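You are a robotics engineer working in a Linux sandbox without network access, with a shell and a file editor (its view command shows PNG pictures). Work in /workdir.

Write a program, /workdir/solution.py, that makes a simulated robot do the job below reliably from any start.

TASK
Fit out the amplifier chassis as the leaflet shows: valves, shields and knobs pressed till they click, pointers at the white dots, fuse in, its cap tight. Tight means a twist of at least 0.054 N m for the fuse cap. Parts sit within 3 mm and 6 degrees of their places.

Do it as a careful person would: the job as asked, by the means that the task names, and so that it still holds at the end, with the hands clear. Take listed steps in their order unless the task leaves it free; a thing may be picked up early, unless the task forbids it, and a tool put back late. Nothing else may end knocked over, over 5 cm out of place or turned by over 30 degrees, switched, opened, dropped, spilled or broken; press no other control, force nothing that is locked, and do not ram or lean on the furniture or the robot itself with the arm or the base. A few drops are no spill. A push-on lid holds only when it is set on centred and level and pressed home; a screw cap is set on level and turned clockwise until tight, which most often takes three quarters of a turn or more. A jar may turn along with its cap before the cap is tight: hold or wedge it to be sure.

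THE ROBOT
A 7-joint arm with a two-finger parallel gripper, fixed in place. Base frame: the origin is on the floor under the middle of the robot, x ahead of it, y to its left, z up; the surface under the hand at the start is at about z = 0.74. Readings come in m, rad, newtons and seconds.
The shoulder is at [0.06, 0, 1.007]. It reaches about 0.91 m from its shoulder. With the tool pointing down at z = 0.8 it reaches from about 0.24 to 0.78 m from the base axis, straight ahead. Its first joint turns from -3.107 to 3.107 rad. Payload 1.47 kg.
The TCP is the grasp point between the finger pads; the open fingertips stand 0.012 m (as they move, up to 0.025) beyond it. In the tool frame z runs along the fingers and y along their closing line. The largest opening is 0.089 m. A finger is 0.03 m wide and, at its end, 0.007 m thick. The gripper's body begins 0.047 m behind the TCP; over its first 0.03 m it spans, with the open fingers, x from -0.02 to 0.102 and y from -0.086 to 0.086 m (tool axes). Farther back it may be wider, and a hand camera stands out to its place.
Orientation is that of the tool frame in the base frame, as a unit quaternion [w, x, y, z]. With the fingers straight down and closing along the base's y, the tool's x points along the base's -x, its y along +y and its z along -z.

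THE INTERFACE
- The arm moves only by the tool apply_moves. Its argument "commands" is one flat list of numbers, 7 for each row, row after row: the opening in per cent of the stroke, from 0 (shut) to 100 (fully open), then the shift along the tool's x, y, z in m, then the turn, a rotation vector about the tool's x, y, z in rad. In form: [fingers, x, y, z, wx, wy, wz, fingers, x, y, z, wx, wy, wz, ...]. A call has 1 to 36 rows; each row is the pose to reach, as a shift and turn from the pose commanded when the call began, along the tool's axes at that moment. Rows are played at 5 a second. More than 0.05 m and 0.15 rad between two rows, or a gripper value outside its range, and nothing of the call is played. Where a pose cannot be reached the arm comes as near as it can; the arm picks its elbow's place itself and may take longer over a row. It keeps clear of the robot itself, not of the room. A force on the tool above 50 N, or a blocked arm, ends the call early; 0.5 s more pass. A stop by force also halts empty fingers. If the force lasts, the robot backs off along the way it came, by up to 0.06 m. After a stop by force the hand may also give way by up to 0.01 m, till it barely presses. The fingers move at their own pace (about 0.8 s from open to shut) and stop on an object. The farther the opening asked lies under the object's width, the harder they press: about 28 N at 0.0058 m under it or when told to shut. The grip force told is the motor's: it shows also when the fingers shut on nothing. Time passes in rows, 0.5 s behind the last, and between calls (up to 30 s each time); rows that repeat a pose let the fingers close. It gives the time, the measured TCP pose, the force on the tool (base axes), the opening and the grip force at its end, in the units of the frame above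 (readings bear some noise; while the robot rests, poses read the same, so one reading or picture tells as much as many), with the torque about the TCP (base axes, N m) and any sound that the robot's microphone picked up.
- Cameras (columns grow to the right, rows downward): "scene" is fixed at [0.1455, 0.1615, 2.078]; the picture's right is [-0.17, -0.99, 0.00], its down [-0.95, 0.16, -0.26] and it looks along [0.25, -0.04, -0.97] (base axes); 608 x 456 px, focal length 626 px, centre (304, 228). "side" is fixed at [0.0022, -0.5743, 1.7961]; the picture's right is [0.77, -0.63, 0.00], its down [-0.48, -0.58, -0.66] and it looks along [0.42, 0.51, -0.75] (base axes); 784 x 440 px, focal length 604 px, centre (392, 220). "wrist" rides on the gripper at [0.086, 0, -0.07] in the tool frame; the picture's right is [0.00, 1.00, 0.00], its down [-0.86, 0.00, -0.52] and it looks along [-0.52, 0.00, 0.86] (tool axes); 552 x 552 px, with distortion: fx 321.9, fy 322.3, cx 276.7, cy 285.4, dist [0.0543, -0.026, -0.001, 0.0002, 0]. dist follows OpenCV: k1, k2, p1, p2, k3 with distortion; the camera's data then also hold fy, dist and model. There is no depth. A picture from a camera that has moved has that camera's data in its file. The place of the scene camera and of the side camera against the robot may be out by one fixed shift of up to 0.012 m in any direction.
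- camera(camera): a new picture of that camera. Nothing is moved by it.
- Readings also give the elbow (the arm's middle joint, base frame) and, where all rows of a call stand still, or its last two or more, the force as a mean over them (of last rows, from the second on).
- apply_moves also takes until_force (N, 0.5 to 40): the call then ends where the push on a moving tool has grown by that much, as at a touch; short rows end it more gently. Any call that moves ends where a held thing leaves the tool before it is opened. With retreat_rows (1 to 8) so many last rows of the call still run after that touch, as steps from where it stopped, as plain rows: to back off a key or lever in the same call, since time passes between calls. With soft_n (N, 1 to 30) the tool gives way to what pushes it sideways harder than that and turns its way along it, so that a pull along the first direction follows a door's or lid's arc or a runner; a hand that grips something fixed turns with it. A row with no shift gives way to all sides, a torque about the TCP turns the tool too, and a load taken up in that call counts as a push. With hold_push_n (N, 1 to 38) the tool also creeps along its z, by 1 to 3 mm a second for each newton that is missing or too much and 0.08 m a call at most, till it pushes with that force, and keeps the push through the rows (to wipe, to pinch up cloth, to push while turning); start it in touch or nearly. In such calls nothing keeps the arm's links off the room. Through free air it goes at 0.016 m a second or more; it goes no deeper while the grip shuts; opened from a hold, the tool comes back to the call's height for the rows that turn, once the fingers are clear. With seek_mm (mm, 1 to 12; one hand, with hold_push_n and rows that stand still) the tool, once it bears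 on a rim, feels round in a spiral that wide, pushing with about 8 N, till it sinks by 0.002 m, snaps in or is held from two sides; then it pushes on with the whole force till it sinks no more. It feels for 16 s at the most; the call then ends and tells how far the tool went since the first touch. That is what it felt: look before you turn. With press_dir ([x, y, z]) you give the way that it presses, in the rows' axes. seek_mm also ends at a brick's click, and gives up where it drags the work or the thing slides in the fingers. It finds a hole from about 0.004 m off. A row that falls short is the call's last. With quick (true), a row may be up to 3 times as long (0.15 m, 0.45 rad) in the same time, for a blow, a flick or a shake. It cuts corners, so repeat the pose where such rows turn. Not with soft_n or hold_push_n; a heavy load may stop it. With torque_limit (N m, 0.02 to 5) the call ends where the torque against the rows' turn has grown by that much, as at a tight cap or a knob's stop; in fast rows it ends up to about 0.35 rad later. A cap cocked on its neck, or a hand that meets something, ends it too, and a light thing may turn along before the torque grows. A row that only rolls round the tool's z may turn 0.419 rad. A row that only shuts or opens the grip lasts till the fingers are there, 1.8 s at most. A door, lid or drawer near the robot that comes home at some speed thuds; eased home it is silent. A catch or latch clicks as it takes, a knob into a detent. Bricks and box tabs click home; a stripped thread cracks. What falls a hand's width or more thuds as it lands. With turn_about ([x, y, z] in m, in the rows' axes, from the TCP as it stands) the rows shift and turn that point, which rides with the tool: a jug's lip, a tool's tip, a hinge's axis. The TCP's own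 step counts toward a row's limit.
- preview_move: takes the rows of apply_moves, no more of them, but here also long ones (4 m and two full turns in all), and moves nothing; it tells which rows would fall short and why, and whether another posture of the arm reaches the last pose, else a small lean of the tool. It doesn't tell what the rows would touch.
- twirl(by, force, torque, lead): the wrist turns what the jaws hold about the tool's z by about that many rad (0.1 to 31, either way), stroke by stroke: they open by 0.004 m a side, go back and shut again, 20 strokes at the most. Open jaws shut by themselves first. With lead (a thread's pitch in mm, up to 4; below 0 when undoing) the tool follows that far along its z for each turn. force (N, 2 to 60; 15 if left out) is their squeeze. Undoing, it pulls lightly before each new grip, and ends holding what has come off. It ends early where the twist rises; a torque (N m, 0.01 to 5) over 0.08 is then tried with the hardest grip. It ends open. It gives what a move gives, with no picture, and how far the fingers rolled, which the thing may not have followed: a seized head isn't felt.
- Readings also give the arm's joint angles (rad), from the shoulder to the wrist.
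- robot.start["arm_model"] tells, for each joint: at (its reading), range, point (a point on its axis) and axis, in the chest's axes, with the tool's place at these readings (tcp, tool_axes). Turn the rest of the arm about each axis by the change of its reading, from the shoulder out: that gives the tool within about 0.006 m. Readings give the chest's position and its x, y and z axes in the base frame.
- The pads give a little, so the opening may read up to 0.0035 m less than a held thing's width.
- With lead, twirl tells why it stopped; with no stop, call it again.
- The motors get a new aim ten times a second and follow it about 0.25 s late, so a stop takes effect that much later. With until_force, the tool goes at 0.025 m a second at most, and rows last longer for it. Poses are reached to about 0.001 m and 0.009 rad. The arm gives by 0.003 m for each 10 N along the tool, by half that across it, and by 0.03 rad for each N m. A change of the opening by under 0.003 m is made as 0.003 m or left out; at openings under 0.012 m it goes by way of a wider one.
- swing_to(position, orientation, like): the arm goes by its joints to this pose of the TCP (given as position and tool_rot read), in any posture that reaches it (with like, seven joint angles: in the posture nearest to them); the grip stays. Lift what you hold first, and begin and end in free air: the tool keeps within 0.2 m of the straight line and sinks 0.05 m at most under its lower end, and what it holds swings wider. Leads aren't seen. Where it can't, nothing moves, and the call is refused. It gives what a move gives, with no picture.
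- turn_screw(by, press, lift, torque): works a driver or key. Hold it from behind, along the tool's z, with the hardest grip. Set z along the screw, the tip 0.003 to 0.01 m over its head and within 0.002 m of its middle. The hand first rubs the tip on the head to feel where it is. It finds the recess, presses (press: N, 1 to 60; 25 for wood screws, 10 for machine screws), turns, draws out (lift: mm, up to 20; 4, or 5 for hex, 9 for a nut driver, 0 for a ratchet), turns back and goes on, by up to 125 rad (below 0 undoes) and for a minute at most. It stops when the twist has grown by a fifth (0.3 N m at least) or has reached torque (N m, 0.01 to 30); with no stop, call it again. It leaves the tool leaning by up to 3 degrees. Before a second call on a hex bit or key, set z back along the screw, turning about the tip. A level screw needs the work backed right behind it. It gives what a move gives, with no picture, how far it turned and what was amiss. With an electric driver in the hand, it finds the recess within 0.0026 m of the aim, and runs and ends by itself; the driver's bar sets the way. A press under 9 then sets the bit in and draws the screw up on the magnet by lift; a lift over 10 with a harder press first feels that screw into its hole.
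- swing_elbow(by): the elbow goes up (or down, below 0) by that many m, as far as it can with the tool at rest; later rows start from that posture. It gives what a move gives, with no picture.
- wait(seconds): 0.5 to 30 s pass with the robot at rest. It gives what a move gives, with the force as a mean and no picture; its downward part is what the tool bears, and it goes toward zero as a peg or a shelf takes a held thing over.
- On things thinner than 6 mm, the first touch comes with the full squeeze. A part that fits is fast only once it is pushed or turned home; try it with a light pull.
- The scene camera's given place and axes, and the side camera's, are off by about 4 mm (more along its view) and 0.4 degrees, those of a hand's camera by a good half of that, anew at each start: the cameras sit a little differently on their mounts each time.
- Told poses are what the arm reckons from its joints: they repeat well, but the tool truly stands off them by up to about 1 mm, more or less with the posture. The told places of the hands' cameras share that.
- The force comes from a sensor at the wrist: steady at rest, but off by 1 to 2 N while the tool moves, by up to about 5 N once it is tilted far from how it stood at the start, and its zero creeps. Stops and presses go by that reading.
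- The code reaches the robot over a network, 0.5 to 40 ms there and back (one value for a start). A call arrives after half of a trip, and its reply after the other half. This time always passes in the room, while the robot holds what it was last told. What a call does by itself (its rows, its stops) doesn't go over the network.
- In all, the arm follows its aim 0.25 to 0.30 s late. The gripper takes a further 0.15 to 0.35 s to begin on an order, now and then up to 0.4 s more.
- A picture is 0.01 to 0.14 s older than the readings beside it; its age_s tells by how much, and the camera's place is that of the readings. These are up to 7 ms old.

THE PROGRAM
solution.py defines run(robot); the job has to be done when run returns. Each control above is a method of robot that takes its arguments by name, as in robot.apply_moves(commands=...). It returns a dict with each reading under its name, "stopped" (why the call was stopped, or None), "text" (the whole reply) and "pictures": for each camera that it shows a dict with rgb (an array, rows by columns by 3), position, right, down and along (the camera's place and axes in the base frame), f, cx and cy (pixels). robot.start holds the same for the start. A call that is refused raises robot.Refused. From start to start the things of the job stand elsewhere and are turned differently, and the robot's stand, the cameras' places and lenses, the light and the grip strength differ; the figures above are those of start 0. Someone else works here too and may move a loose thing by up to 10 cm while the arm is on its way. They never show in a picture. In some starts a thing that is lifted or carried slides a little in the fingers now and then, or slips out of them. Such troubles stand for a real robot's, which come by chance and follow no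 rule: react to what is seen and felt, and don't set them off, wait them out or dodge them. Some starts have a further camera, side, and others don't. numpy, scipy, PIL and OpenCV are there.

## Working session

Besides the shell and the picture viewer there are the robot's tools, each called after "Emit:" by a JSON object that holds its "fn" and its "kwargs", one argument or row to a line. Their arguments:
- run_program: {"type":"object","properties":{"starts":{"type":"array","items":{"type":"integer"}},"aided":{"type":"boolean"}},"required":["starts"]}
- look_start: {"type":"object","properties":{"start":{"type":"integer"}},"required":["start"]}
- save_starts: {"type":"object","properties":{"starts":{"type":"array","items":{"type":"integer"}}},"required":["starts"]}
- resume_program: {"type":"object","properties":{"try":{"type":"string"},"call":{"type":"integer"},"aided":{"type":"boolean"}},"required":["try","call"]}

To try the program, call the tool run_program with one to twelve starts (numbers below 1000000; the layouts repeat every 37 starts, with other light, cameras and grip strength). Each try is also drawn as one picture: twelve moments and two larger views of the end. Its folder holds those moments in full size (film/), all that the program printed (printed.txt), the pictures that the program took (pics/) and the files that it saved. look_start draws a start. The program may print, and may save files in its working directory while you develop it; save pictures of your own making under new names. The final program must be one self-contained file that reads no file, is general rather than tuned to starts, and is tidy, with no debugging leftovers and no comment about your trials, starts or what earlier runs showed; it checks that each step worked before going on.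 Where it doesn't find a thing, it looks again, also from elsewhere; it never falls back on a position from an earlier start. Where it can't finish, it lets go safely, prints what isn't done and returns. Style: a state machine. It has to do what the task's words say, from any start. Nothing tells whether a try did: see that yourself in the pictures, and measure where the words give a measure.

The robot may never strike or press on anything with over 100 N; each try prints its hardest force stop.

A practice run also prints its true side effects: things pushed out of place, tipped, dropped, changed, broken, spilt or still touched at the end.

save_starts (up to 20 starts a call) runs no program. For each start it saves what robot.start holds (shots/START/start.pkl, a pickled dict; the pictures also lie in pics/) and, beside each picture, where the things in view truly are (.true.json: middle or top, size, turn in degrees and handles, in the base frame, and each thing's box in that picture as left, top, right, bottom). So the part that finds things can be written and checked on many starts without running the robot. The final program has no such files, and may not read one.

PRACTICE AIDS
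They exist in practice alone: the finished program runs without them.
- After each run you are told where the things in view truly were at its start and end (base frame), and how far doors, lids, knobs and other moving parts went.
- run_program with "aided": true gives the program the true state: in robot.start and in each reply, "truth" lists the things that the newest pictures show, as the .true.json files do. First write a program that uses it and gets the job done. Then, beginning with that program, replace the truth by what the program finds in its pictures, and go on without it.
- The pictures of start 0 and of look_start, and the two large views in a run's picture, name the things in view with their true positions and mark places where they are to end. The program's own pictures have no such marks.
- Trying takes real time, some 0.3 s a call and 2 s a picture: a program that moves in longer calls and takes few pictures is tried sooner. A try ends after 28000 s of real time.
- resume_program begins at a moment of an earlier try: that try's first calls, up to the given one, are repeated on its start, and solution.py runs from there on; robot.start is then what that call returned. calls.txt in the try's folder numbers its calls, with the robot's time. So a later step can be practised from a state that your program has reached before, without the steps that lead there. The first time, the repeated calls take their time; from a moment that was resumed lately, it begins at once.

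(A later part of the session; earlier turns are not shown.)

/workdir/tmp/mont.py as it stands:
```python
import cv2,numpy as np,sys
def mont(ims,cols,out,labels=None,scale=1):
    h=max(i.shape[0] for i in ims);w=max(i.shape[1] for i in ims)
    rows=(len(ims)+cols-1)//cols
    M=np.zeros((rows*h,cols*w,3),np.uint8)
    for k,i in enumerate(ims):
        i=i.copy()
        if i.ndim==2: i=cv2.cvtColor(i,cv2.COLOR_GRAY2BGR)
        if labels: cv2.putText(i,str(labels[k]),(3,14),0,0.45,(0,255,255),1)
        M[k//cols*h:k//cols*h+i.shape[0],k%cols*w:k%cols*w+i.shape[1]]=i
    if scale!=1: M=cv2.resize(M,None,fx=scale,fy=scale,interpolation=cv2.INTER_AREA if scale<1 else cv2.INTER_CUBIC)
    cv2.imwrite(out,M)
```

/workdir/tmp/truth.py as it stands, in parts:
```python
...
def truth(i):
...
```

View /workdir/runs/003_start11/pics/000_side.png

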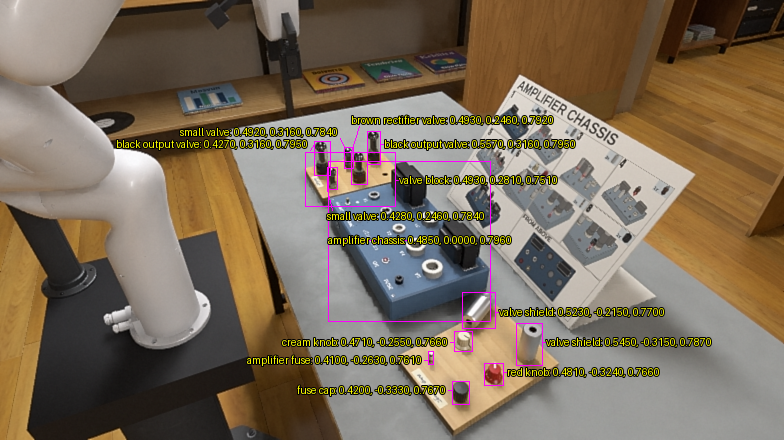

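```bash
mkdir -p /workdir/dev; cd /workdir; cat > dev/plib.py <<'E'
import numpy as np, cv2, pickle
from scipy.spatial.transform import Rotation as Rot
np.set_printoptions(precision=4,suppress=True,linewidth=200)
def rv(v): return Rot.from_rotvec(v).as_matrix()
def Rz(a): return rv([0,0,a])
DOWN=np.diag([-1.,1,-1])
def down(yaw,pitch=0.):
    return Rz(yaw)@DOWN@rv([0,pitch,0])
def unit(v): v=np.array(v,float); return v/np.linalg.norm(v)
class Arm:
    def __init__(s,robot):
        s.r=robot; s.take(robot.start); s.sync(); s.g=s.w/0.0888*100 if robot.start['grip_force']<3 else 0; s.g=min(s.g,100); s.n=0
    def take(s,o):
        s.o=o; s.p=np.array(o['position']); q=o['tool_rot']; s.R=Rot.from_quat([*q[1:],q[0]]).as_matrix()
        s.f=np.array(o['wrist_force']); s.t=np.array(o['torque']); s.w=o['gripper_width']; s.q=np.array(o['joint angles'])
        return o
    def sync(s): s.cp=s.p.copy(); s.cR=s.R.copy()
    def rows(s,poses,**kw):
        c=[]
        for g,p,R in poses:
            c+=[float(g),*map(float,s.cR.T@(p-s.cp)),*map(float,Rot.from_matrix(s.cR.T@R).as_rotvec())]
        o=s.take(s.r.apply_moves(commands=c,**kw))
        s.g=poses[-1][0]
        if o['stopped'] or kw: s.sync()
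        else: s.cp,s.cR=poses[-1][1].copy(),poses[-1][2].copy()
        return o
    def go(s,p=None,R=None,g=None,dl=0.04,da=0.14,hold=0,**kw):
        p=s.cp if p is None else np.array(p,float); R=s.cR if R is None else R; g=s.g if g is None else g
        p0,R0=s.cp.copy(),s.cR.copy()
        w=Rot.from_matrix(R0.T@R).as_rotvec()
        n=max(1,int(np.ceil(max(np.linalg.norm(p-p0)/dl,np.linalg.norm(w)/da))))
        P=[(g,p0+(p-p0)*k/n,R0@rv(w*k/n)) for k in range(1,n+1)]+[(g,p,R)]*hold
        m=36 if np.linalg.norm(w)<3 else 18
        for k in range(0,len(P),m):
            o=s.rows(P[k:k+m],**kw)
            if o['stopped']: break
        return o
    def grip(s,w): return s.rows([(w/0.0888*100,s.cp,s.cR)]*2)
    def say(s,tag=''):
        ex=[l for l in s.o['text'].split('\n') if l.split(':')[0] not in('clock','position','tool_rot','wrist_force','torque','gripper_width','grip_force','joint angles','elbow','chest position','chest axes')]
        print(tag,'t%.0f'%s.o['clock'],'p',s.p,'f',s.f,'tq',s.t,'w',s.w,'gf',s.o['grip_force'],ex)
    def pic(s,tag,cam='wrist'):
        o=s.r.camera(camera=cam); d=dict(o['pictures'][cam]); d['truth']=o.get('truth'); d['p']=s.p; d['R']=s.R; d['w']=s.w
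        pickle.dump(d,open(f'v_{tag}.pkl','wb')); cv2.imwrite(f'v_{tag}.png',d['rgb'][...,::-1]); return d
    def view(s,pt,R,dist,up=0.):
        d=unit(np.array([-.517,0,.856])-up*np.array([-.856,0,-.517]))
        return np.array(pt)-R@(np.array([.086,0,-.07])+dist*d)
E
cat > dev/p1.py <<'E'
def run(robot):
    a=Arm(robot)
    print(robot.start.keys())
    R=down(0,-0.42)
    print(R@[-.517,0,.856])
    k=0
    for z,x in((0.955,0.80),(0.875,0.745)):
        for y in (0.15,0.05,-0.05,-0.15)[::1 if k==0 else -1]:
            a.go(a.view([x,y,z],R,0.16,0.1),R,hold=1); a.say(); a.pic(f'leaf{k}'); k+=1
    print(a.o.keys()); print(a.o['text'])
    a.go([0.6,0.1,0.98],down(0))
    for y in(0.1,-0.1):
        a.go(a.view([0.69,y,0.79],down(0),0.18,0.0),down(0),hold=1); a.say(); a.pic(f'leaf{k}'); k+=1
    R=down(0,0.45)
    a.go([0.5,0,1.0],R)
    a.go(a.view([0.485,0,0.79],R,0.25,0.1),R,hold=1);a.say();a.pic('ch')
    for k,(x,y) in enumerate([(0.485,0.11),(0.485,0.0),(0.485,-0.1),(0.42,-0.11),(0.43,0.1)]):
        a.go(a.view([x,y,0.79],R,0.175,0.1),R,hold=1);a.say();a.pic(f'ch{k}')
E
cat dev/plib.py dev/p1.py > solution.py
```

```text
(no output)
```

Emit:
{"fn": "run_program", "kwargs": {
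  "starts": [11],
  "aided": true
}}

```text
start 11: the program ran to its end; ended at 32 s after 34 calls; force stops 0; side effects: none; picture: runs/004_start11/film.png
truly, at the start (base frame, m): amplifier chassis middle [0.485, 0.0, 0.796], turned -90.0 degrees; amplifier fuse middle [0.41, -0.263, 0.761], turned -82.0 degrees; small valve middle [0.576, 0.194, 0.751], turned -15.0 degrees; small valve middle [0.492, 0.316, 0.784], turned -90.0 degrees; small valve middle [0.428, 0.246, 0.784], turned -90.0 degrees; valve shield middle [0.523, -0.215, 0.77], turned 98.0 degrees; valve shield middle [0.545, -0.315, 0.787], turned -82.0 degrees; black output valve middle [0.557, 0.316, 0.795], turned -90.0 degrees; black output valve middle [0.427, 0.316, 0.795], turned -90.0 degrees; brown rectifier valve middle [0.493, 0.246, 0.792], turned -90.0 degrees; red knob middle [0.481, -0.324, 0.766], turned -32.0 degrees; cream knob middle [0.471, -0.255, 0.766], turned -152.0 degrees; fuse cap middle [0.42, -0.333, 0.767], turned -82.0 degrees; valve block middle [0.493, 0.281, 0.751], turned -90.0 degrees
truly, at the end (base frame, m): amplifier chassis middle [0.484, -0.061, 0.796], turned -96.0 degrees; amplifier fuse middle [0.405, -0.272, 0.761], turned -88.0 degrees; small valve middle [0.576, 0.194, 0.751], turned -15.0 degrees; small valve middle [0.492, 0.316, 0.784], turned -90.0 degrees; small valve middle [0.428, 0.246, 0.784], turned -90.0 degrees; valve shield middle [0.511, -0.303, 0.77], turned 87.0 degrees; valve shield middle [0.537, -0.334, 0.787], turned -87.0 degrees; black output valve middle [0.557, 0.316, 0.795], turned -90.0 degrees; black output valve middle [0.427, 0.316, 0.795], turned -90.0 degrees; brown rectifier valve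 middle [0.493, 0.246, 0.792], turned -90.0 degrees; red knob middle [0.473, -0.336, 0.766], turned -37.0 degrees; cream knob middle [0.468, -0.266, 0.766], turned -157.0 degrees; fuse cap middle [0.411, -0.34, 0.767], turned -87.0 degrees; valve block middle [0.493, 0.281, 0.751], turned -90.0 degrees; amplifier leaflet middle [0.75, -0.083, 0.873], turned -91.0 degrees; fittings block middle [0.468, -0.305, 0.748], turned -88.0 degrees
.7307 -0.1491  0.9506] f [-0.3 -0.4 -0.1] tq [ 0.06 -0.01  0.02] w 0.0888 gf 0.0 ["joints allow a turn about the tool's z of: [6.283, -0.175]"]
 t12 p [ 0.7305 -0.0501  0.9502] f [ 0.2 -0.1  0.2] tq [0.02 0.05 0.  ] w 0.0888 gf 0.1 ["joints allow a turn about the tool's z of: [6.283, -0.349]"]
 t13 p [0.7306 0.0502 0.9509] f [ 0.2 -0.2  0.1] tq [0.05 0.04 0.03] w 0.0888 gf 0.1 ["joints allow a turn about the tool's z of: [6.283, -0.524]"]
 t15 p [0.7301 0.1504 0.9502] f [ 0.4 -0.2  0.2] tq [0.04 0.08 0.01] w 0.0888 gf 0.0 ["joints allow a turn about the tool's z of: [6.283, -0.698]"]
dict_keys(['stopped', 'text', 'clock', 'position', 'tool_rot', 'wrist_force', 'torque', 'gripper_width', 'grip_force', 'joint angles', 'elbow', "joints allow a turn about the tool's z of", 'chest position', 'chest axes', 'truth', 'pictures'])
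clock: 14.8
position: [0.7301, 0.1504, 0.9502]
tool_rot: [0.208, 0.0, 0.978, -0.001]
wrist_force: [0.4, -0.2, 0.2]
torque: [0.04, 0.08, 0.01]
gripper_width: 0.0888
grip_force: 0.0
joint angles: [-0.469, 0.71, 0.97, 1.534, -0.908, 0.895, -2.395]
elbow: [0.2699, -0.0581, 1.2102]
joints allow a turn about the tool's z of: [6.283, -0.698]
chest position: [0.0001, 0.0001, 1.0069]
chest axes: [[1.0, 0.0001, 0.0], [-0.0001, 1.0, 0.0], [0.0, 0.0, 1.0]]
 t18 p [0.683  0.0995 0.8739] f [ 0.  -0.3  0.1] tq [ 0.03 -0.01  0.  ] w 0.0888 gf 0.0 ["joints allow a turn about the tool's z of: [6.109, -0.524]"]
 t20 p [ 0.6828 -0.1007  0.874 ] f [ 0.3 -0.4  0. ] tq [0.05 0.03 0.  ] w 0.0888 gf 0.2 ["joints allow a turn about the tool's z of: [6.283, -0.175]"]
 t23 p [ 0.5337 -0.0007  0.9393] f [ 0.4 -0.3  0.3] tq [ 0.    0.01 -0.02] w 0.0888 gf 0.1 ["joints allow a turn about the tool's z of: [6.283, -0.698]"]
 t24 p [0.5337 0.1037 0.8672] f [ -3.5 -11.4   9.7] tq [-0.6   0.01 -0.28] w 0.0892 gf 0.6 ["joints allow a turn about the tool's z of: [6.109, -0.873]"]
 t26 p [0.532  0.0008 0.8655] f [-3.4 -0.1  4.1] tq [0.14 0.01 0.15] w 0.0888 gf 0.1 ["joints allow a turn about the tool's z of: [6.283, -0.524]"]
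 t28 p [ 0.5337 -0.0993  0.8658] f [ 0.3 -0.2  0.2] tq [-0.01  0.01 -0.01] w 0.0888 gf 0.0 ["joints allow a turn about the tool's z of: [6.283, -0.349]"]
 t29 p [ 0.4684 -0.1095  0.8653] f [ 0.3 -0.3  0. ] tq [ 0.01  0.   -0.02] w 0.0888 gf 0.1 ["joints allow a turn about the tool's z of: [6.283, -0.524]"]
 t32 p [0.4782 0.0995 0.8648] f [ 0.2 -0.1  0.3] tq [-0.01 -0.02 -0.02] w 0.0888 gf 0.1 ["joints allow a turn about the tool's z of: [5.934, -0.873]"]
```

```bash
cd /workdir; ls runs/004_start11 runs/004_start11/pics | head -70; head -8 runs/004_start11/calls.txt | cut -c1-300; cd tmp; python3 -c "
from mont import *
ims=[cv2.rotate(cv2.imread(f'../runs/004_start11/v_leaf{k}.png'),cv2.ROTATE_180) for k in (0,1,2,3,7,6,5,4,8,9)]
mont([i[150:] for i in ims],4,'a.png')"
```

```text
runs/004_start11:
calls.txt
film
film.png
pics
printed.txt
solution.py
v_ch.pkl
v_ch.png
v_ch0.pkl
v_ch0.png
v_ch1.pkl
v_ch1.png
v_ch2.pkl
v_ch2.png
v_ch3.pkl
v_ch3.png
v_ch4.pkl
v_ch4.png
v_leaf0.pkl
v_leaf0.png
v_leaf1.pkl
v_leaf1.png
v_leaf2.pkl
v_leaf2.png
v_leaf3.pkl
v_leaf3.png
v_leaf4.pkl
v_leaf4.png
v_leaf5.pkl
v_leaf5.png
v_leaf6.pkl
v_leaf6.png
v_leaf7.pkl
v_leaf7.png
v_leaf8.pkl
v_leaf8.png
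v_leaf9.pkl
v_leaf9.png

runs/004_start11/pics:
000_scene.json
000_scene.png
000_side.json
000_side.png
000_wrist.json
000_wrist.png
002_wrist.json
002_wrist.png
004_wrist.json
004_wrist.png
007_wrist.json
007_wrist.png
009_wrist.json
009_wrist.png
011_wrist.json
011_wrist.png
014_wrist.json
014_wrist.png
016_wrist.json
016_wrist.png
018_wrist.json
018_wrist.png
022_wrist.json
022_wrist.png
024_wrist.json
024_wrist.png
027_wrist.json
027_wrist.png
030_wrist.json
1 3.3 s apply_moves
2 3.3 s camera
3 4.7 s apply_moves
4 4.7 s camera
5 6.3 s apply_moves
6 6.3 s camera
7 8.4 s apply_moves
8 8.4 s camera
```

View /workdir/tmp/a.png

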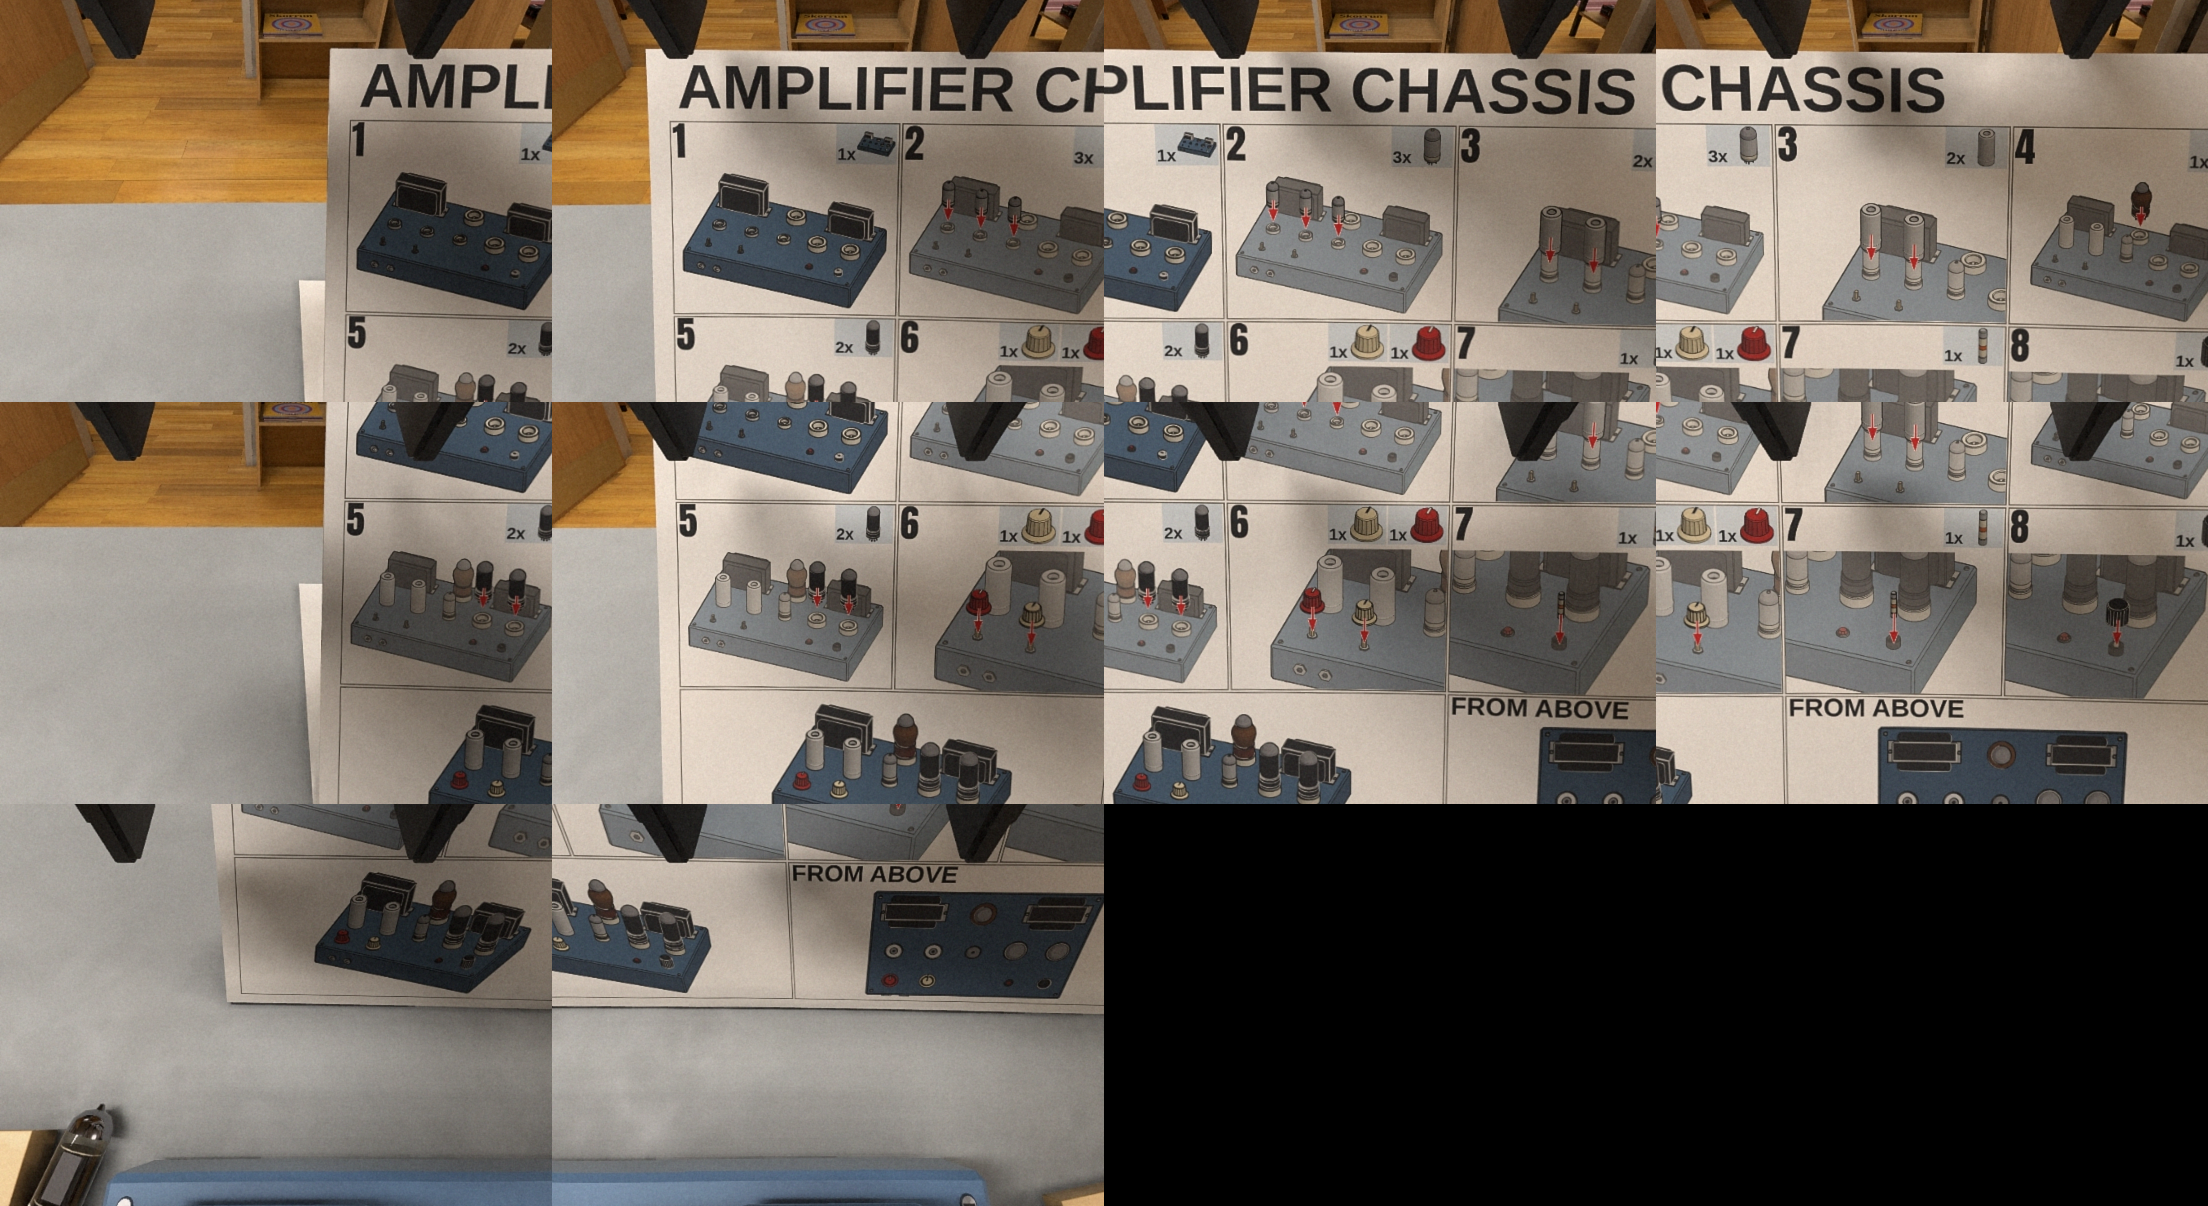

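```bash
cd /workdir/tmp; python3 -c "
from mont import *
ims=[cv2.rotate(cv2.imread(f'../runs/004_start11/v_ch{k}.png'),cv2.ROTATE_180) for k in ('',0,1,2,3,4)]
mont([i[120:] for i in ims],3,'a.png',scale=1.2)"
```

```text
(no output)
```

View /workdir/tmp/a.png

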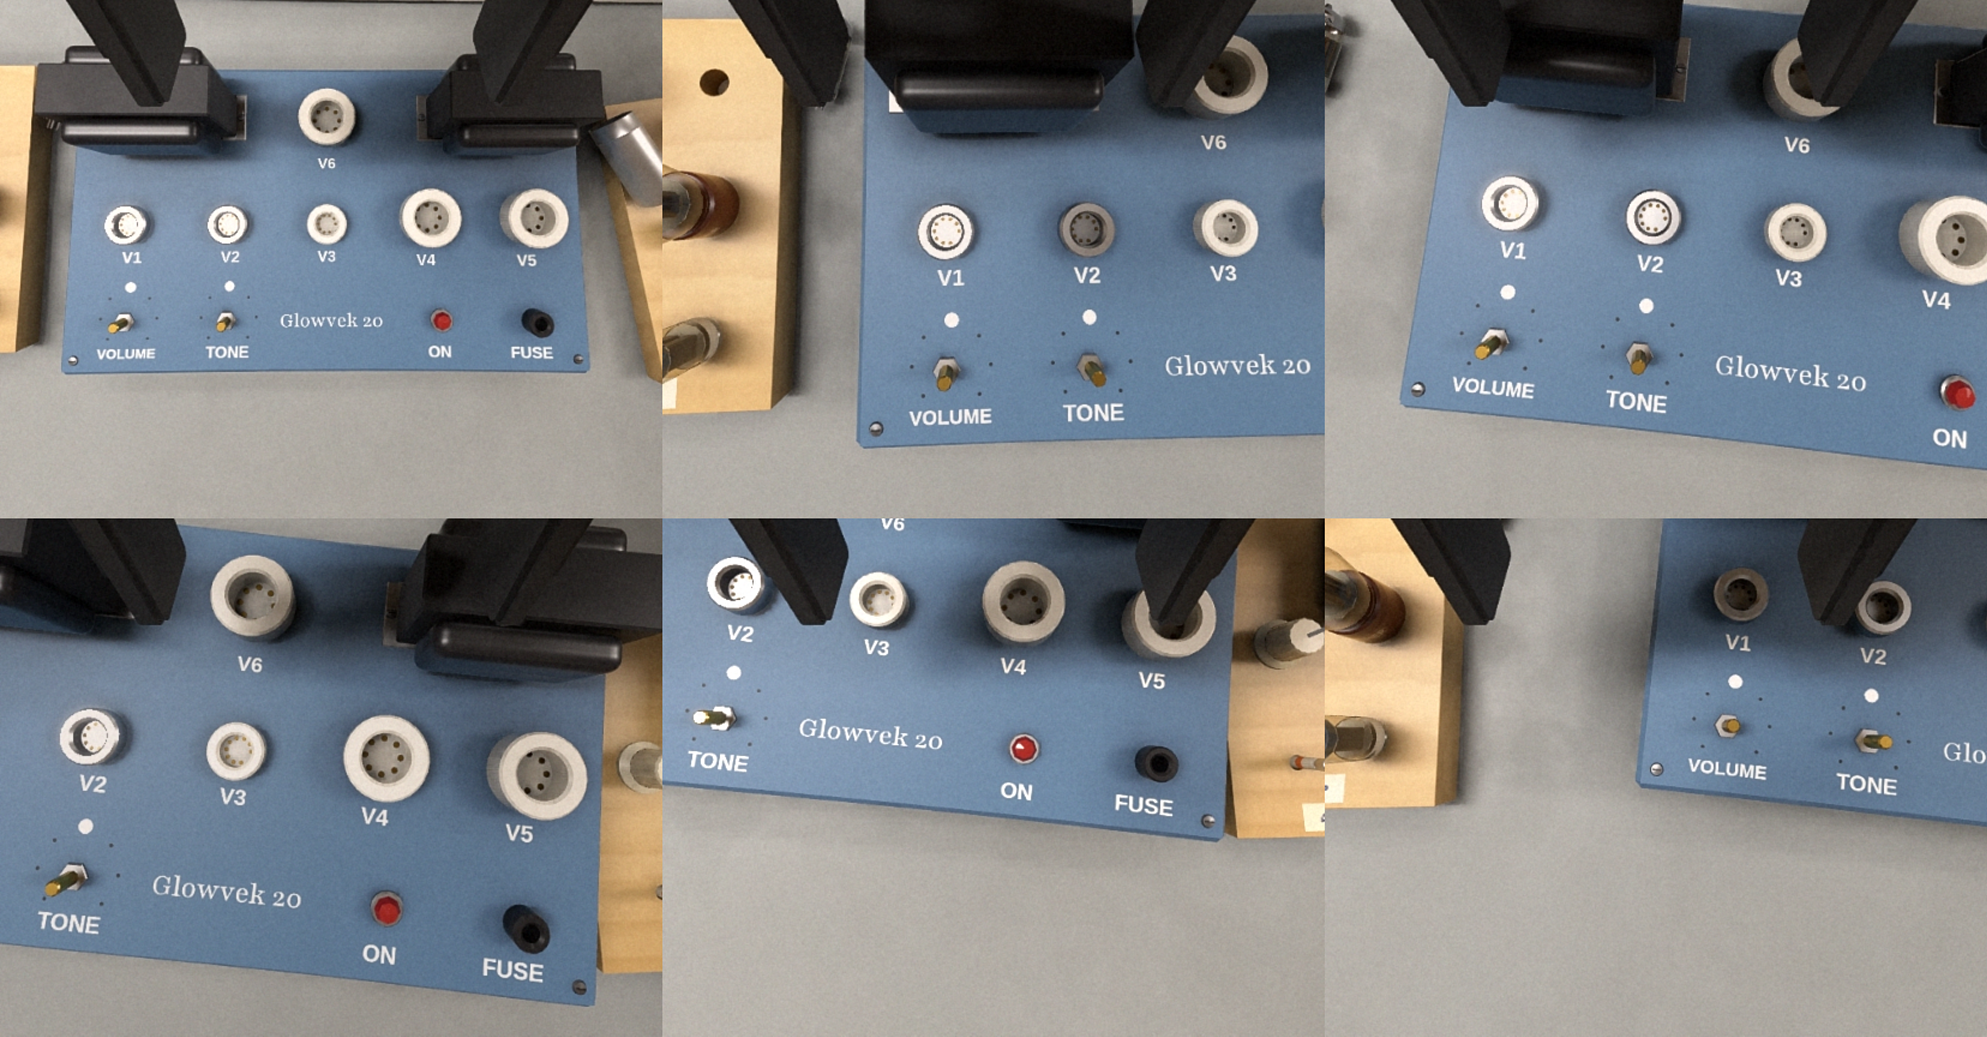

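```bash
cd /workdir
python3 -c "
import pickle
d=pickle.load(open('shots/11/start.pkl','rb'))
for k,v in d['pictures'].items(): print(k,{a:b for a,b in v.items() if a!='rgb'})"
cat > dev/p2.py <<'E'
def run(robot):
    a=Arm(robot)
    k=0
    a.go([0.45,0,1.05],down(-0.2))
    for yaw in (-0.2,-1.0,-1.8,-2.6,-3.4,-4.2,-5.0,-5.8):
        for pitch,dist,off in ((0.0,0.235,0.06),(0.5,0.225,-0.06),(0.3,0.3,0)):
            R=down(yaw,pitch)
            p=a.view([0.46,off*(1 if k%2 else -1),0.79],R,dist,0.1)
            p[2]=max(p[2],0.89)
            a.go(p,R,hold=2); a.say(); a.pic(f'c{k}'); k+=1
    s=robot.start['pictures']['side']
    for j,(yaw,g) in enumerate(((-4.7,100),(-3.14,100),(-3.14,28),(-1.57,28))):
        p=s['position']+s['along']*0.42+s['down']*0.1
        B=np.array([s['along'],s['right'],s['down']]).T
        if np.linalg.det(B)<0: B[:,1]*=-1
        R=B@Rz(-(yaw+3.14))
        if j==0: a.go([0.4,-0.2,1.1],down(yaw+1.0))
        a.go(p,R,g=g,hold=5); a.say(); a.pic(f'g{j}','side'); a.pic(f'w{j}')
E
cat dev/plib.py dev/p2.py > solution.py
```

```text
scene {'position': array([0.5363, 0.0295, 1.7629]), 'right': array([-0.273,  0.962,  0.   ]), 'down': array([ 0.9526,  0.2703, -0.1399]), 'along': array([-0.1346, -0.0382, -0.9902]), 'f': 517.3, 'cx': 304.0, 'cy': 228.0, 'age_s': 0.034}
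wrist {'position': array([0.2505, 0.1546, 1.1573]), 'right': array([-0.0013,  1.    , -0.0014]), 'down': array([0.8554, 0.0018, 0.5179]), 'along': array([ 5.179e-01, -5.000e-04, -8.554e-01]), 'f': 321.9, 'cx': 276.7, 'cy': 285.4, 'fy': 322.3, 'dist': array([ 0.0543, -0.026 , -0.001 ,  0.0002,  0.    ]), 'model': 'radial', 'age_s': 0.041}
side {'position': array([ 0.1728, -0.6582,  1.3727]), 'right': array([ 0.911 , -0.4125,  0.    ]), 'down': array([-0.2478, -0.5473, -0.7994]), 'along': array([ 0.3298,  0.7282, -0.6008]), 'f': 486.8, 'cx': 392.0, 'cy': 220.0, 'age_s': 0.037}
```

Emit:
{"fn": "run_program", "kwargs": {
  "starts": [11],
  "aided": true
}}

```text
start 11: the program ran to its end; ended at 65 s after 62 calls; force stops 0; side effects: none; picture: runs/005_start11/film.png
truly, at the start (base frame, m): amplifier chassis middle [0.485, 0.0, 0.796], turned -90.0 degrees; amplifier fuse middle [0.41, -0.263, 0.761], turned -82.0 degrees; small valve middle [0.576, 0.194, 0.751], turned -15.0 degrees; small valve middle [0.492, 0.316, 0.784], turned -90.0 degrees; small valve middle [0.428, 0.246, 0.784], turned -90.0 degrees; valve shield middle [0.523, -0.215, 0.77], turned 98.0 degrees; valve shield middle [0.545, -0.315, 0.787], turned -82.0 degrees; black output valve middle [0.557, 0.316, 0.795], turned -90.0 degrees; black output valve middle [0.427, 0.316, 0.795], turned -90.0 degrees; brown rectifier valve middle [0.493, 0.246, 0.792], turned -90.0 degrees; red knob middle [0.481, -0.324, 0.766], turned -32.0 degrees; cream knob middle [0.471, -0.255, 0.766], turned -152.0 degrees; fuse cap middle [0.42, -0.333, 0.767], turned -82.0 degrees; valve block middle [0.493, 0.281, 0.751], turned -90.0 degrees
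truly, at the end (base frame, m): amplifier chassis middle [0.485, 0.0, 0.796], turned -90.0 degrees; amplifier fuse middle [0.41, -0.263, 0.761], turned -82.0 degrees; small valve middle [0.576, 0.194, 0.751], turned -15.0 degrees; small valve middle [0.492, 0.316, 0.784], turned -90.0 degrees; small valve middle [0.428, 0.246, 0.784], turned -90.0 degrees; valve shield middle [0.523, -0.215, 0.77], turned 98.0 degrees; valve shield middle [0.545, -0.315, 0.787], turned -82.0 degrees; black output valve middle [0.557, 0.316, 0.795], turned -90.0 degrees; black output valve middle [0.427, 0.316, 0.795], turned -90.0 degrees; brown rectifier valve middle [0.493, 0.246, 0.792], turned -90.0 degrees; red knob middle [0.481, -0.324, 0.766], turned -32.0 degrees; cream knob middle [0.471, -0.255, 0.766], turned -152.0 degrees; fuse cap middle [0.42, -0.333, 0.767], turned -82.0 degrees; fittings block middle [0.476, -0.289, 0.748], turned -82.0 degrees
force: [0.09, -0.06, 0.41]', "joints allow a turn about the tool's z of: [2.967, -4.189]"]
 t32 p [0.4673 0.0469 0.9317] f [ 0.1 -0.2  0.3] tq [0.02 0.01 0.  ] w 0.0888 gf 0.0 ['mean force: [0.21, -0.21, 0.18]', "joints allow a turn about the tool's z of: [1.92, -4.363]"]
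 t34 p [0.4327 0.1074 0.9116] f [0.1 0.  0.3] tq [0.02 0.02 0.  ] w 0.0888 gf 0.1 ['mean force: [0.08, -0.02, 0.3]', "joints allow a turn about the tool's z of: [1.047, -5.061]"]
 t36 p [0.4509 0.0159 0.9948] f [ 0.1 -0.2  0.3] tq [0.05 0.02 0.  ] w 0.0888 gf 0.0 ['mean force: [0.06, -0.35, 0.48]', "joints allow a turn about the tool's z of: [1.745, -5.061]"]
 t38 p [ 0.4558 -0.0749  0.9319] f [0.2 0.  0. ] tq [-0.01  0.05  0.  ] w 0.0888 gf 0.0 ['mean force: [0.31, -0.04, 0.01]', "joints allow a turn about the tool's z of: [1.396, -5.585]"]
 t40 p [ 0.4759 -0.0079  0.9123] f [ 0.2 -0.6  0.1] tq [ 0.06  0.   -0.02] w 0.0888 gf 0.0 ['mean force: [0.15, -0.37, 0.1]', "joints allow a turn about the tool's z of: [0.698, -5.236]"]
 t42 p [0.465  0.0179 0.9947] f [ 0.3 -0.2  0.4] tq [ 0.05  0.03 -0.02] w 0.0888 gf 0.0 ['mean force: [-0.08, 0.0, 0.71]', "joints allow a turn about the tool's z of: [0.873, -5.236]"]
 t44 p [0.4467 0.0534 0.9326] f [ 0.3 -0.2  0.2] tq [0.03 0.04 0.01] w 0.0888 gf 0.1 ['mean force: [0.48, -0.14, -0.03]', "joints allow a turn about the tool's z of: [0.175, -6.283]"]
 t46 p [0.508  0.0856 0.9116] f [ 0.1 -0.2  0. ] tq [ 0.   -0.01 -0.02] w 0.0888 gf 0.2 ['mean force: [0.34, -0.27, 0.22]', "joints allow a turn about the tool's z of: [0.175, -6.283]"]
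 t47 p [0.4758 0.0087 0.9946] f [ 0.3 -0.1  0.1] tq [-0.01  0.02 -0.01] w 0.0888 gf 0.0 ['mean force: [-0.03, -0.5, 0.33]', "joints allow a turn about the tool's z of: [0.175, -5.76]"]
 t54 p [ 0.287  -0.4071  1.0403] f [ 0.1 -0.2  0.2] tq [ 0.02 -0.01 -0.03] w 0.0888 gf 0.1 ['mean force: [0.24, -0.46, 0.12]', "joints allow a turn about the tool's z of: [2.967, -3.316]"]
 t58 p [ 0.2868 -0.4073  1.0405] f [ 0.2 -0.2  0.2] tq [ 0.03 -0.02 -0.03] w 0.0888 gf 0.0 ['mean force: [0.1, -0.12, 0.2]', "joints allow a turn about the tool's z of: [4.538, -1.745]"]
 t61 p [ 0.2868 -0.4073  1.0405] f [0.2 0.  0.3] tq [ 0.02 -0.01 -0.03] w 0.0248 gf 0.2 ['mean force: [0.13, -0.11, 0.21]', "joints allow a turn about the tool's z of: [4.538, -1.745]"]
 t65 p [ 0.2868 -0.4071  1.0406] f [ 0.1 -0.3  0.2] tq [ 0.02 -0.02 -0.03] w 0.0248 gf 0.0 ['mean force: [0.13, -0.17, 0.21]', "joints allow a turn about the tool's z of: [6.109, -0.175]"]
```

```bash
cd /workdir/tmp; cat > cam.py <<'E'
import numpy as np,cv2,pickle
def load(f): return pickle.load(open(f,'rb'))
def proj(d,P):
    P=np.asarray(P,float)-d['position']
    x=P@d['right'];y=P@d['down'];z=P@d['along'];x=x/z;y=y/z
    if 'dist' in d:
        k1,k2,p1,p2,k3=d['dist'];r=x*x+y*y;s=1+k1*r+k2*r*r
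        x,y=x*s+2*p1*x*y+p2*(r+2*x*x),y*s+p1*(r+2*y*y)+2*p2*x*y
    return np.stack([d['f']*x+d['cx'],d.get('fy',d['f'])*y+d['cy']],-1)
def ortho(d,o,u,v,nu,nv,res,off=0.):
    a,b=np.meshgrid((np.arange(nu)-nu//2)*res,(np.arange(nv)-nv//2)*res)
    uv=(proj(d,np.asarray(o)+a[...,None]*np.asarray(u)+b[...,None]*np.asarray(v))+off).astype(np.float32)
    return cv2.remap(np.ascontiguousarray(d['rgb'][...,::-1]),uv[...,0],uv[...,1],cv2.INTER_CUBIC)
def grid(im,step,col=(0,255,0)):
    im=im.copy();h,w=im.shape[:2]
    for x in range((w//2)%step,w,step):
        for y in range((h//2)%step,h,step): im[y-1:y+1,x-1:x+1]=col if (x!=w//2 and y!=h//2) else (0,0,255)
    return im
E
python3 -c "
from cam import *;from mont import *
ims=[]
for j in range(4):
    d=load(f'../runs/005_start11/v_g{j}.pkl');R=d['R']
    u=R[:,0] if abs(R[:,0]@d['right'])>.7 else R[:,1]
    im=ortho(d,d['p']-0.1*R[:,2],u,R[:,2],560,760,0.0005)
    im=(255*(im/255.)**0.6).astype(np.uint8)
    ims.append(grid(im,20))
mont(ims[:3],3,'a.png')
mont([(255*(cv2.imread(f'../runs/005_start11/v_w{j}.png')/255.)**.5).astype(np.uint8) for j in (1,2)],2,'b.png')
"
```

```text
(no output)
```

View /workdir/tmp/a.png

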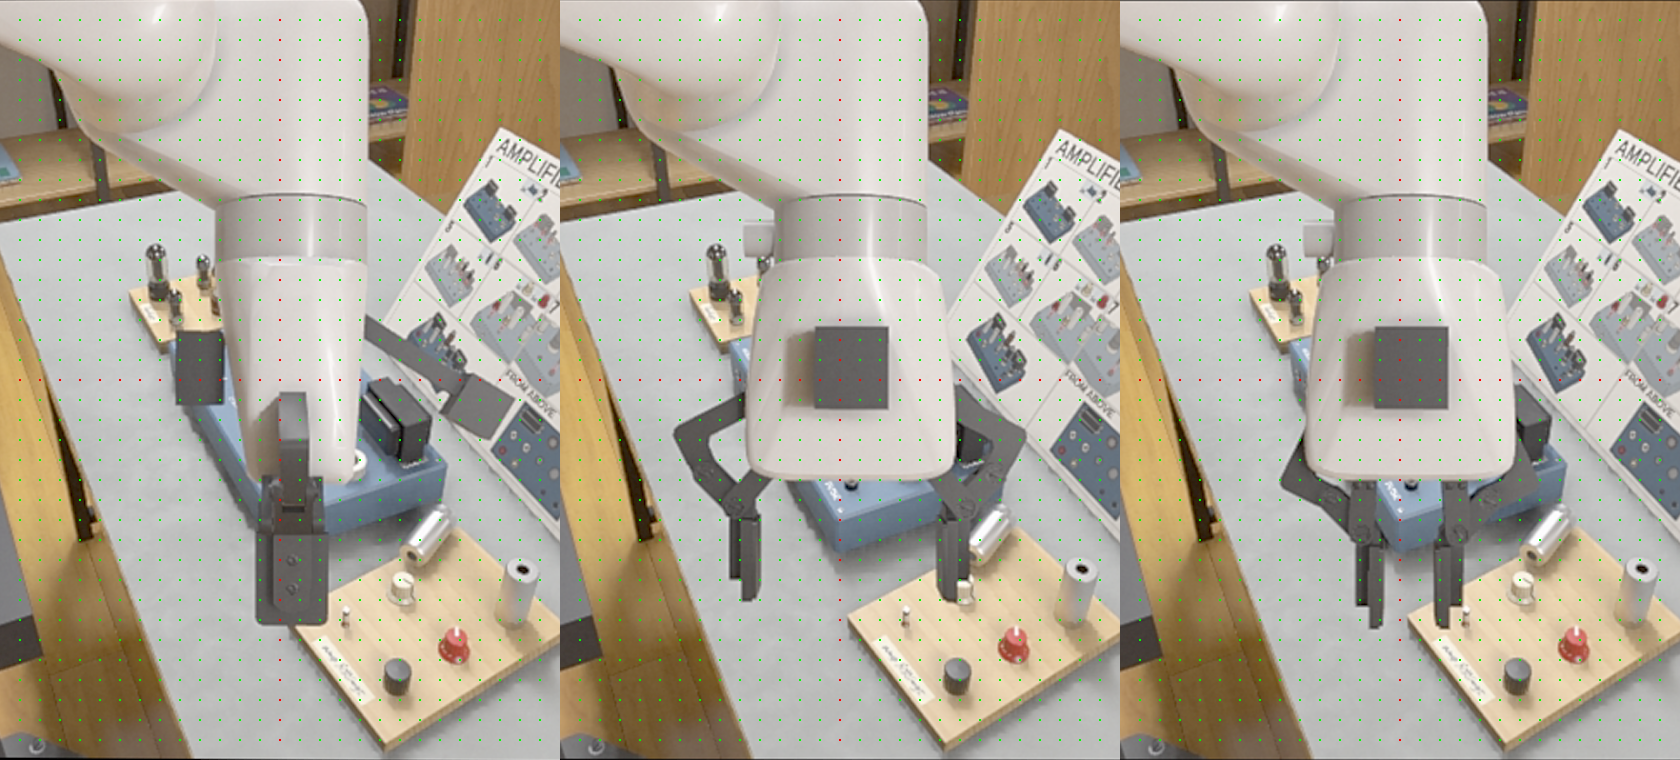

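View /workdir/tmp/b.png

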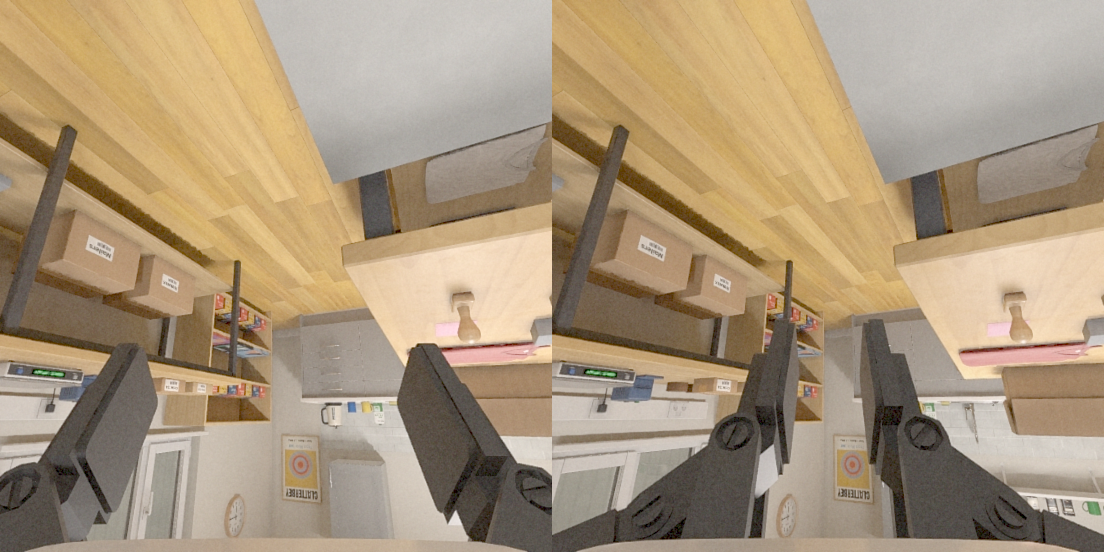

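```bash
cd /workdir/tmp; cat > ba0.py <<'E'
from cam import *;from mont import *
from scipy.optimize import least_squares
from scipy.spatial.transform import Rotation as Rot
np.set_printoptions(precision=4,suppress=True,linewidth=200)
V=[load(f'../runs/005_start11/v_c{j}.pkl') for j in range(24)]
for d in V[:24:4]: print(d['R'].T@(d['position']-d['p']), d['R'].T@d['along'], d['R'].T@d['right'])
def W(c): c=np.asarray(c,float); return np.stack([0.485+c[...,1],-c[...,0],0.74+c[...,2]],-1)
def fix(d,c):
    B=np.array([d['right'],d['down'],d['along']]).T; e=dict(d)
    e['position']=d['position']+B@c[:3]; B=B@Rot.from_rotvec(c[3:6]).as_matrix(); e['right'],e['down'],e['along']=B.T; return e
if __name__=='__main__':
  for z in np.arange(0.036,0.056,0.002):
    I=np.array([ortho(d,W([0,-0.06,z]),[0,-1,0],[-1,0,0],600,120,0.0005) for d in V]).astype(np.float32)
    m=np.median(I,0); print(z,cv2.Laplacian(cv2.GaussianBlur(m,(0,0),1.5),-1).std())
E
python3 ba0.py
```

```text
[ 0.0855  0.0005 -0.0697] [-0.5179 -0.0002  0.8554] [0.0012 1.     0.0011]
[ 0.0855  0.0005 -0.0696] [-0.5183  0.0007  0.8552] [ 0.0009  1.     -0.0004]
[ 0.086   0.0001 -0.0694] [-0.5182  0.0018  0.8552] [ 0.0014  0.9999 -0.0012]
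[ 0.0857 -0.0004 -0.0695] [-0.5152  0.0007  0.857 ] [0.0015 1.0001 0.0002]
[ 0.0852 -0.0005 -0.0697] [-0.5156 -0.0006  0.8569] [-0.0006  1.      0.0003]
[ 0.0855 -0.0002 -0.0698] [-0.5165 -0.0016  0.8563] [0.0004 1.0001 0.002 ]
0.036 0.6057299
0.038 0.67569804
0.04 0.7564746
0.042 0.87369764
0.044000000000000004 1.0357561
0.046000000000000006 1.2362586
0.04800000000000001 1.337555
0.05000000000000001 1.5873563
0.05200000000000001 2.246879
0.05400000000000001 2.613322
0.056000000000000015 2.221018
```

```bash
cd /workdir/tmp; cat > ba1.py <<'E'
from ba0 import *
z=0.054;c=np.zeros(6)
def O(d,z,res=0.00025,cx=0,cy=0,nu=1400,nv=880): return ortho(d,W([cx,cy,z]),[0,-1,0],[-1,0,0],nu,nv,res)
feat=np.array([(-.125,-.03),(-.06,-.03),(0,-.03),(.06,-.031),(.125,-.031),(0,.03),(-.125,-.046),(-.06,-.046),(-.125,-.083),(-.06,-.083),(-.01,-.065),(.02,-.065),(.07,-.083),(.125,-.083)])
for it in range(4):
    U=[fix(d,c) for d in V]; obs=[]
    for k,(x,y) in enumerate(feat):
        I=np.array([O(d,z,0.00025,x,y,100,70)[...,2] for d in U]); m=np.median(I,0).astype(np.uint8)[15:-15,15:-15]
        for j,i in enumerate(I):
            r=cv2.matchTemplate(i,m,cv2.TM_CCOEFF_NORMED);_,s,_,(a,b)=cv2.minMaxLoc(r)
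            if s>0.88 and 0<a<30 and 0<b<30:
                da=(r[b,a-1]-r[b,a+1])/(2*(r[b,a-1]-2*r[b,a]+r[b,a+1]));db=(r[b-1,a]-r[b+1,a])/(2*(r[b-1,a]-2*r[b,a]+r[b+1,a]))
                obs.append((j,k,proj(U[j],W([x+(a+da-15)*.00025,y-(b+db-15)*.00025,z]))))
    def res(p):
        U=[fix(d,p[:6]) for d in V];F=p[7:].reshape(-1,2)
        return np.concatenate([proj(U[j],W([*F[k],p[6]]))-uv for j,k,uv in obs])
    s=least_squares(res,np.r_[c,z,feat.ravel()],loss='soft_l1',f_scale=.5,x_scale=0.001);c=s.x[:6];z=s.x[6]
    print(len(obs),c*1000,z,np.sqrt(np.mean(s.fun**2)))
r=s.fun.reshape(-1,2);J=np.array([o[0] for o in obs])
for j in range(24): print(j,r[J==j].mean(0),r[J==j].std(0),(J==j).sum())
np.save('c11.npy',c)
U=[fix(d,c) for d in V]
m=np.median(np.array([O(d,z,0.0002,nu=1700,nv=1050) for d in U]),0).astype(np.uint8)
cv2.imwrite('top.png',m);cv2.imwrite('a.png',grid(m,50))
E
python3 ba1.py
```

```text
[ 0.0855  0.0005 -0.0697] [-0.5179 -0.0002  0.8554] [0.0012 1.     0.0011]
[ 0.0855  0.0005 -0.0696] [-0.5183  0.0007  0.8552] [ 0.0009  1.     -0.0004]
[ 0.086   0.0001 -0.0694] [-0.5182  0.0018  0.8552] [ 0.0014  0.9999 -0.0012]
[ 0.0857 -0.0004 -0.0695] [-0.5152  0.0007  0.857 ] [0.0015 1.0001 0.0002]
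[ 0.0852 -0.0005 -0.0697] [-0.5156 -0.0006  0.8569] [-0.0006  1.      0.0003]
[ 0.0855 -0.0002 -0.0698] [-0.5165 -0.0016  0.8563] [0.0004 1.0001 0.002 ]
309 [ 0.0309 -0.3959 -1.065  -1.4206 -0.8937 -0.7043] 0.05416206846212738 0.19844923679531476
309 [ 0.0342 -0.4065 -1.065  -1.4583 -0.91   -0.7226] 0.054161013073682235 0.19866790417369162
309 [ 0.0351 -0.4088 -1.0642 -1.4651 -0.9119 -0.7311] 0.054159935743911425 0.19886493985534479
309 [ 0.035  -0.4088 -1.064  -1.4651 -0.9118 -0.73  ] 0.05415973237488464 0.19885845433883187
0 [-0.0873  0.1335] [0.0873 0.108 ] 11
1 [-0.1188 -0.1732] [0.3279 0.1805] 12
2 [ 0.2782 -0.3921] [0.1241 0.0937] 14
3 [ 0.0453 -0.3921] [0.0665 0.0539] 12
4 [-0.0784  0.0942] [0.0485 0.0417] 11
5 [ 0.0816 -0.1779] [0.032  0.0379] 14
6 [-0.0274 -0.0301] [0.0414 0.0334] 11
7 [-0.1424 -0.1741] [0.059  0.0784] 11
8 [-0.0121  0.3201] [0.0532 0.0418] 14
9 [ 0.2429 -0.099 ] [0.0833 0.0939] 13
10 [ 0.1586 -0.1919] [0.1631 0.1113] 12
11 [0.1387 0.0367] [0.0486 0.0385] 14
12 [-0.0954  0.2176] [0.2078 0.0963] 14
13 [ 0.1876 -0.0128] [0.0679 0.0426] 13
14 [0.0971 0.2799] [0.0424 0.0457] 14
15 [0.0265 0.0165] [0.0631 0.114 ] 12
16 [0.0228 0.0732] [0.0388 0.0455] 13
17 [-0.0245  0.0382] [0.0486 0.0519] 14
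18 [-0.2305  0.2067] [0.0557 0.0849] 14
19 [-0.3921  0.0677] [0.0496 0.1012] 12
20 [0.1409 0.0284] [0.0497 0.0777] 14
21 [ 0.1143 -0.1153] [0.0909 0.0516] 12
22 [-0.204   0.1486] [0.182  0.2066] 14
23 [-0.1193  0.0242] [0.078  0.0956] 14
```

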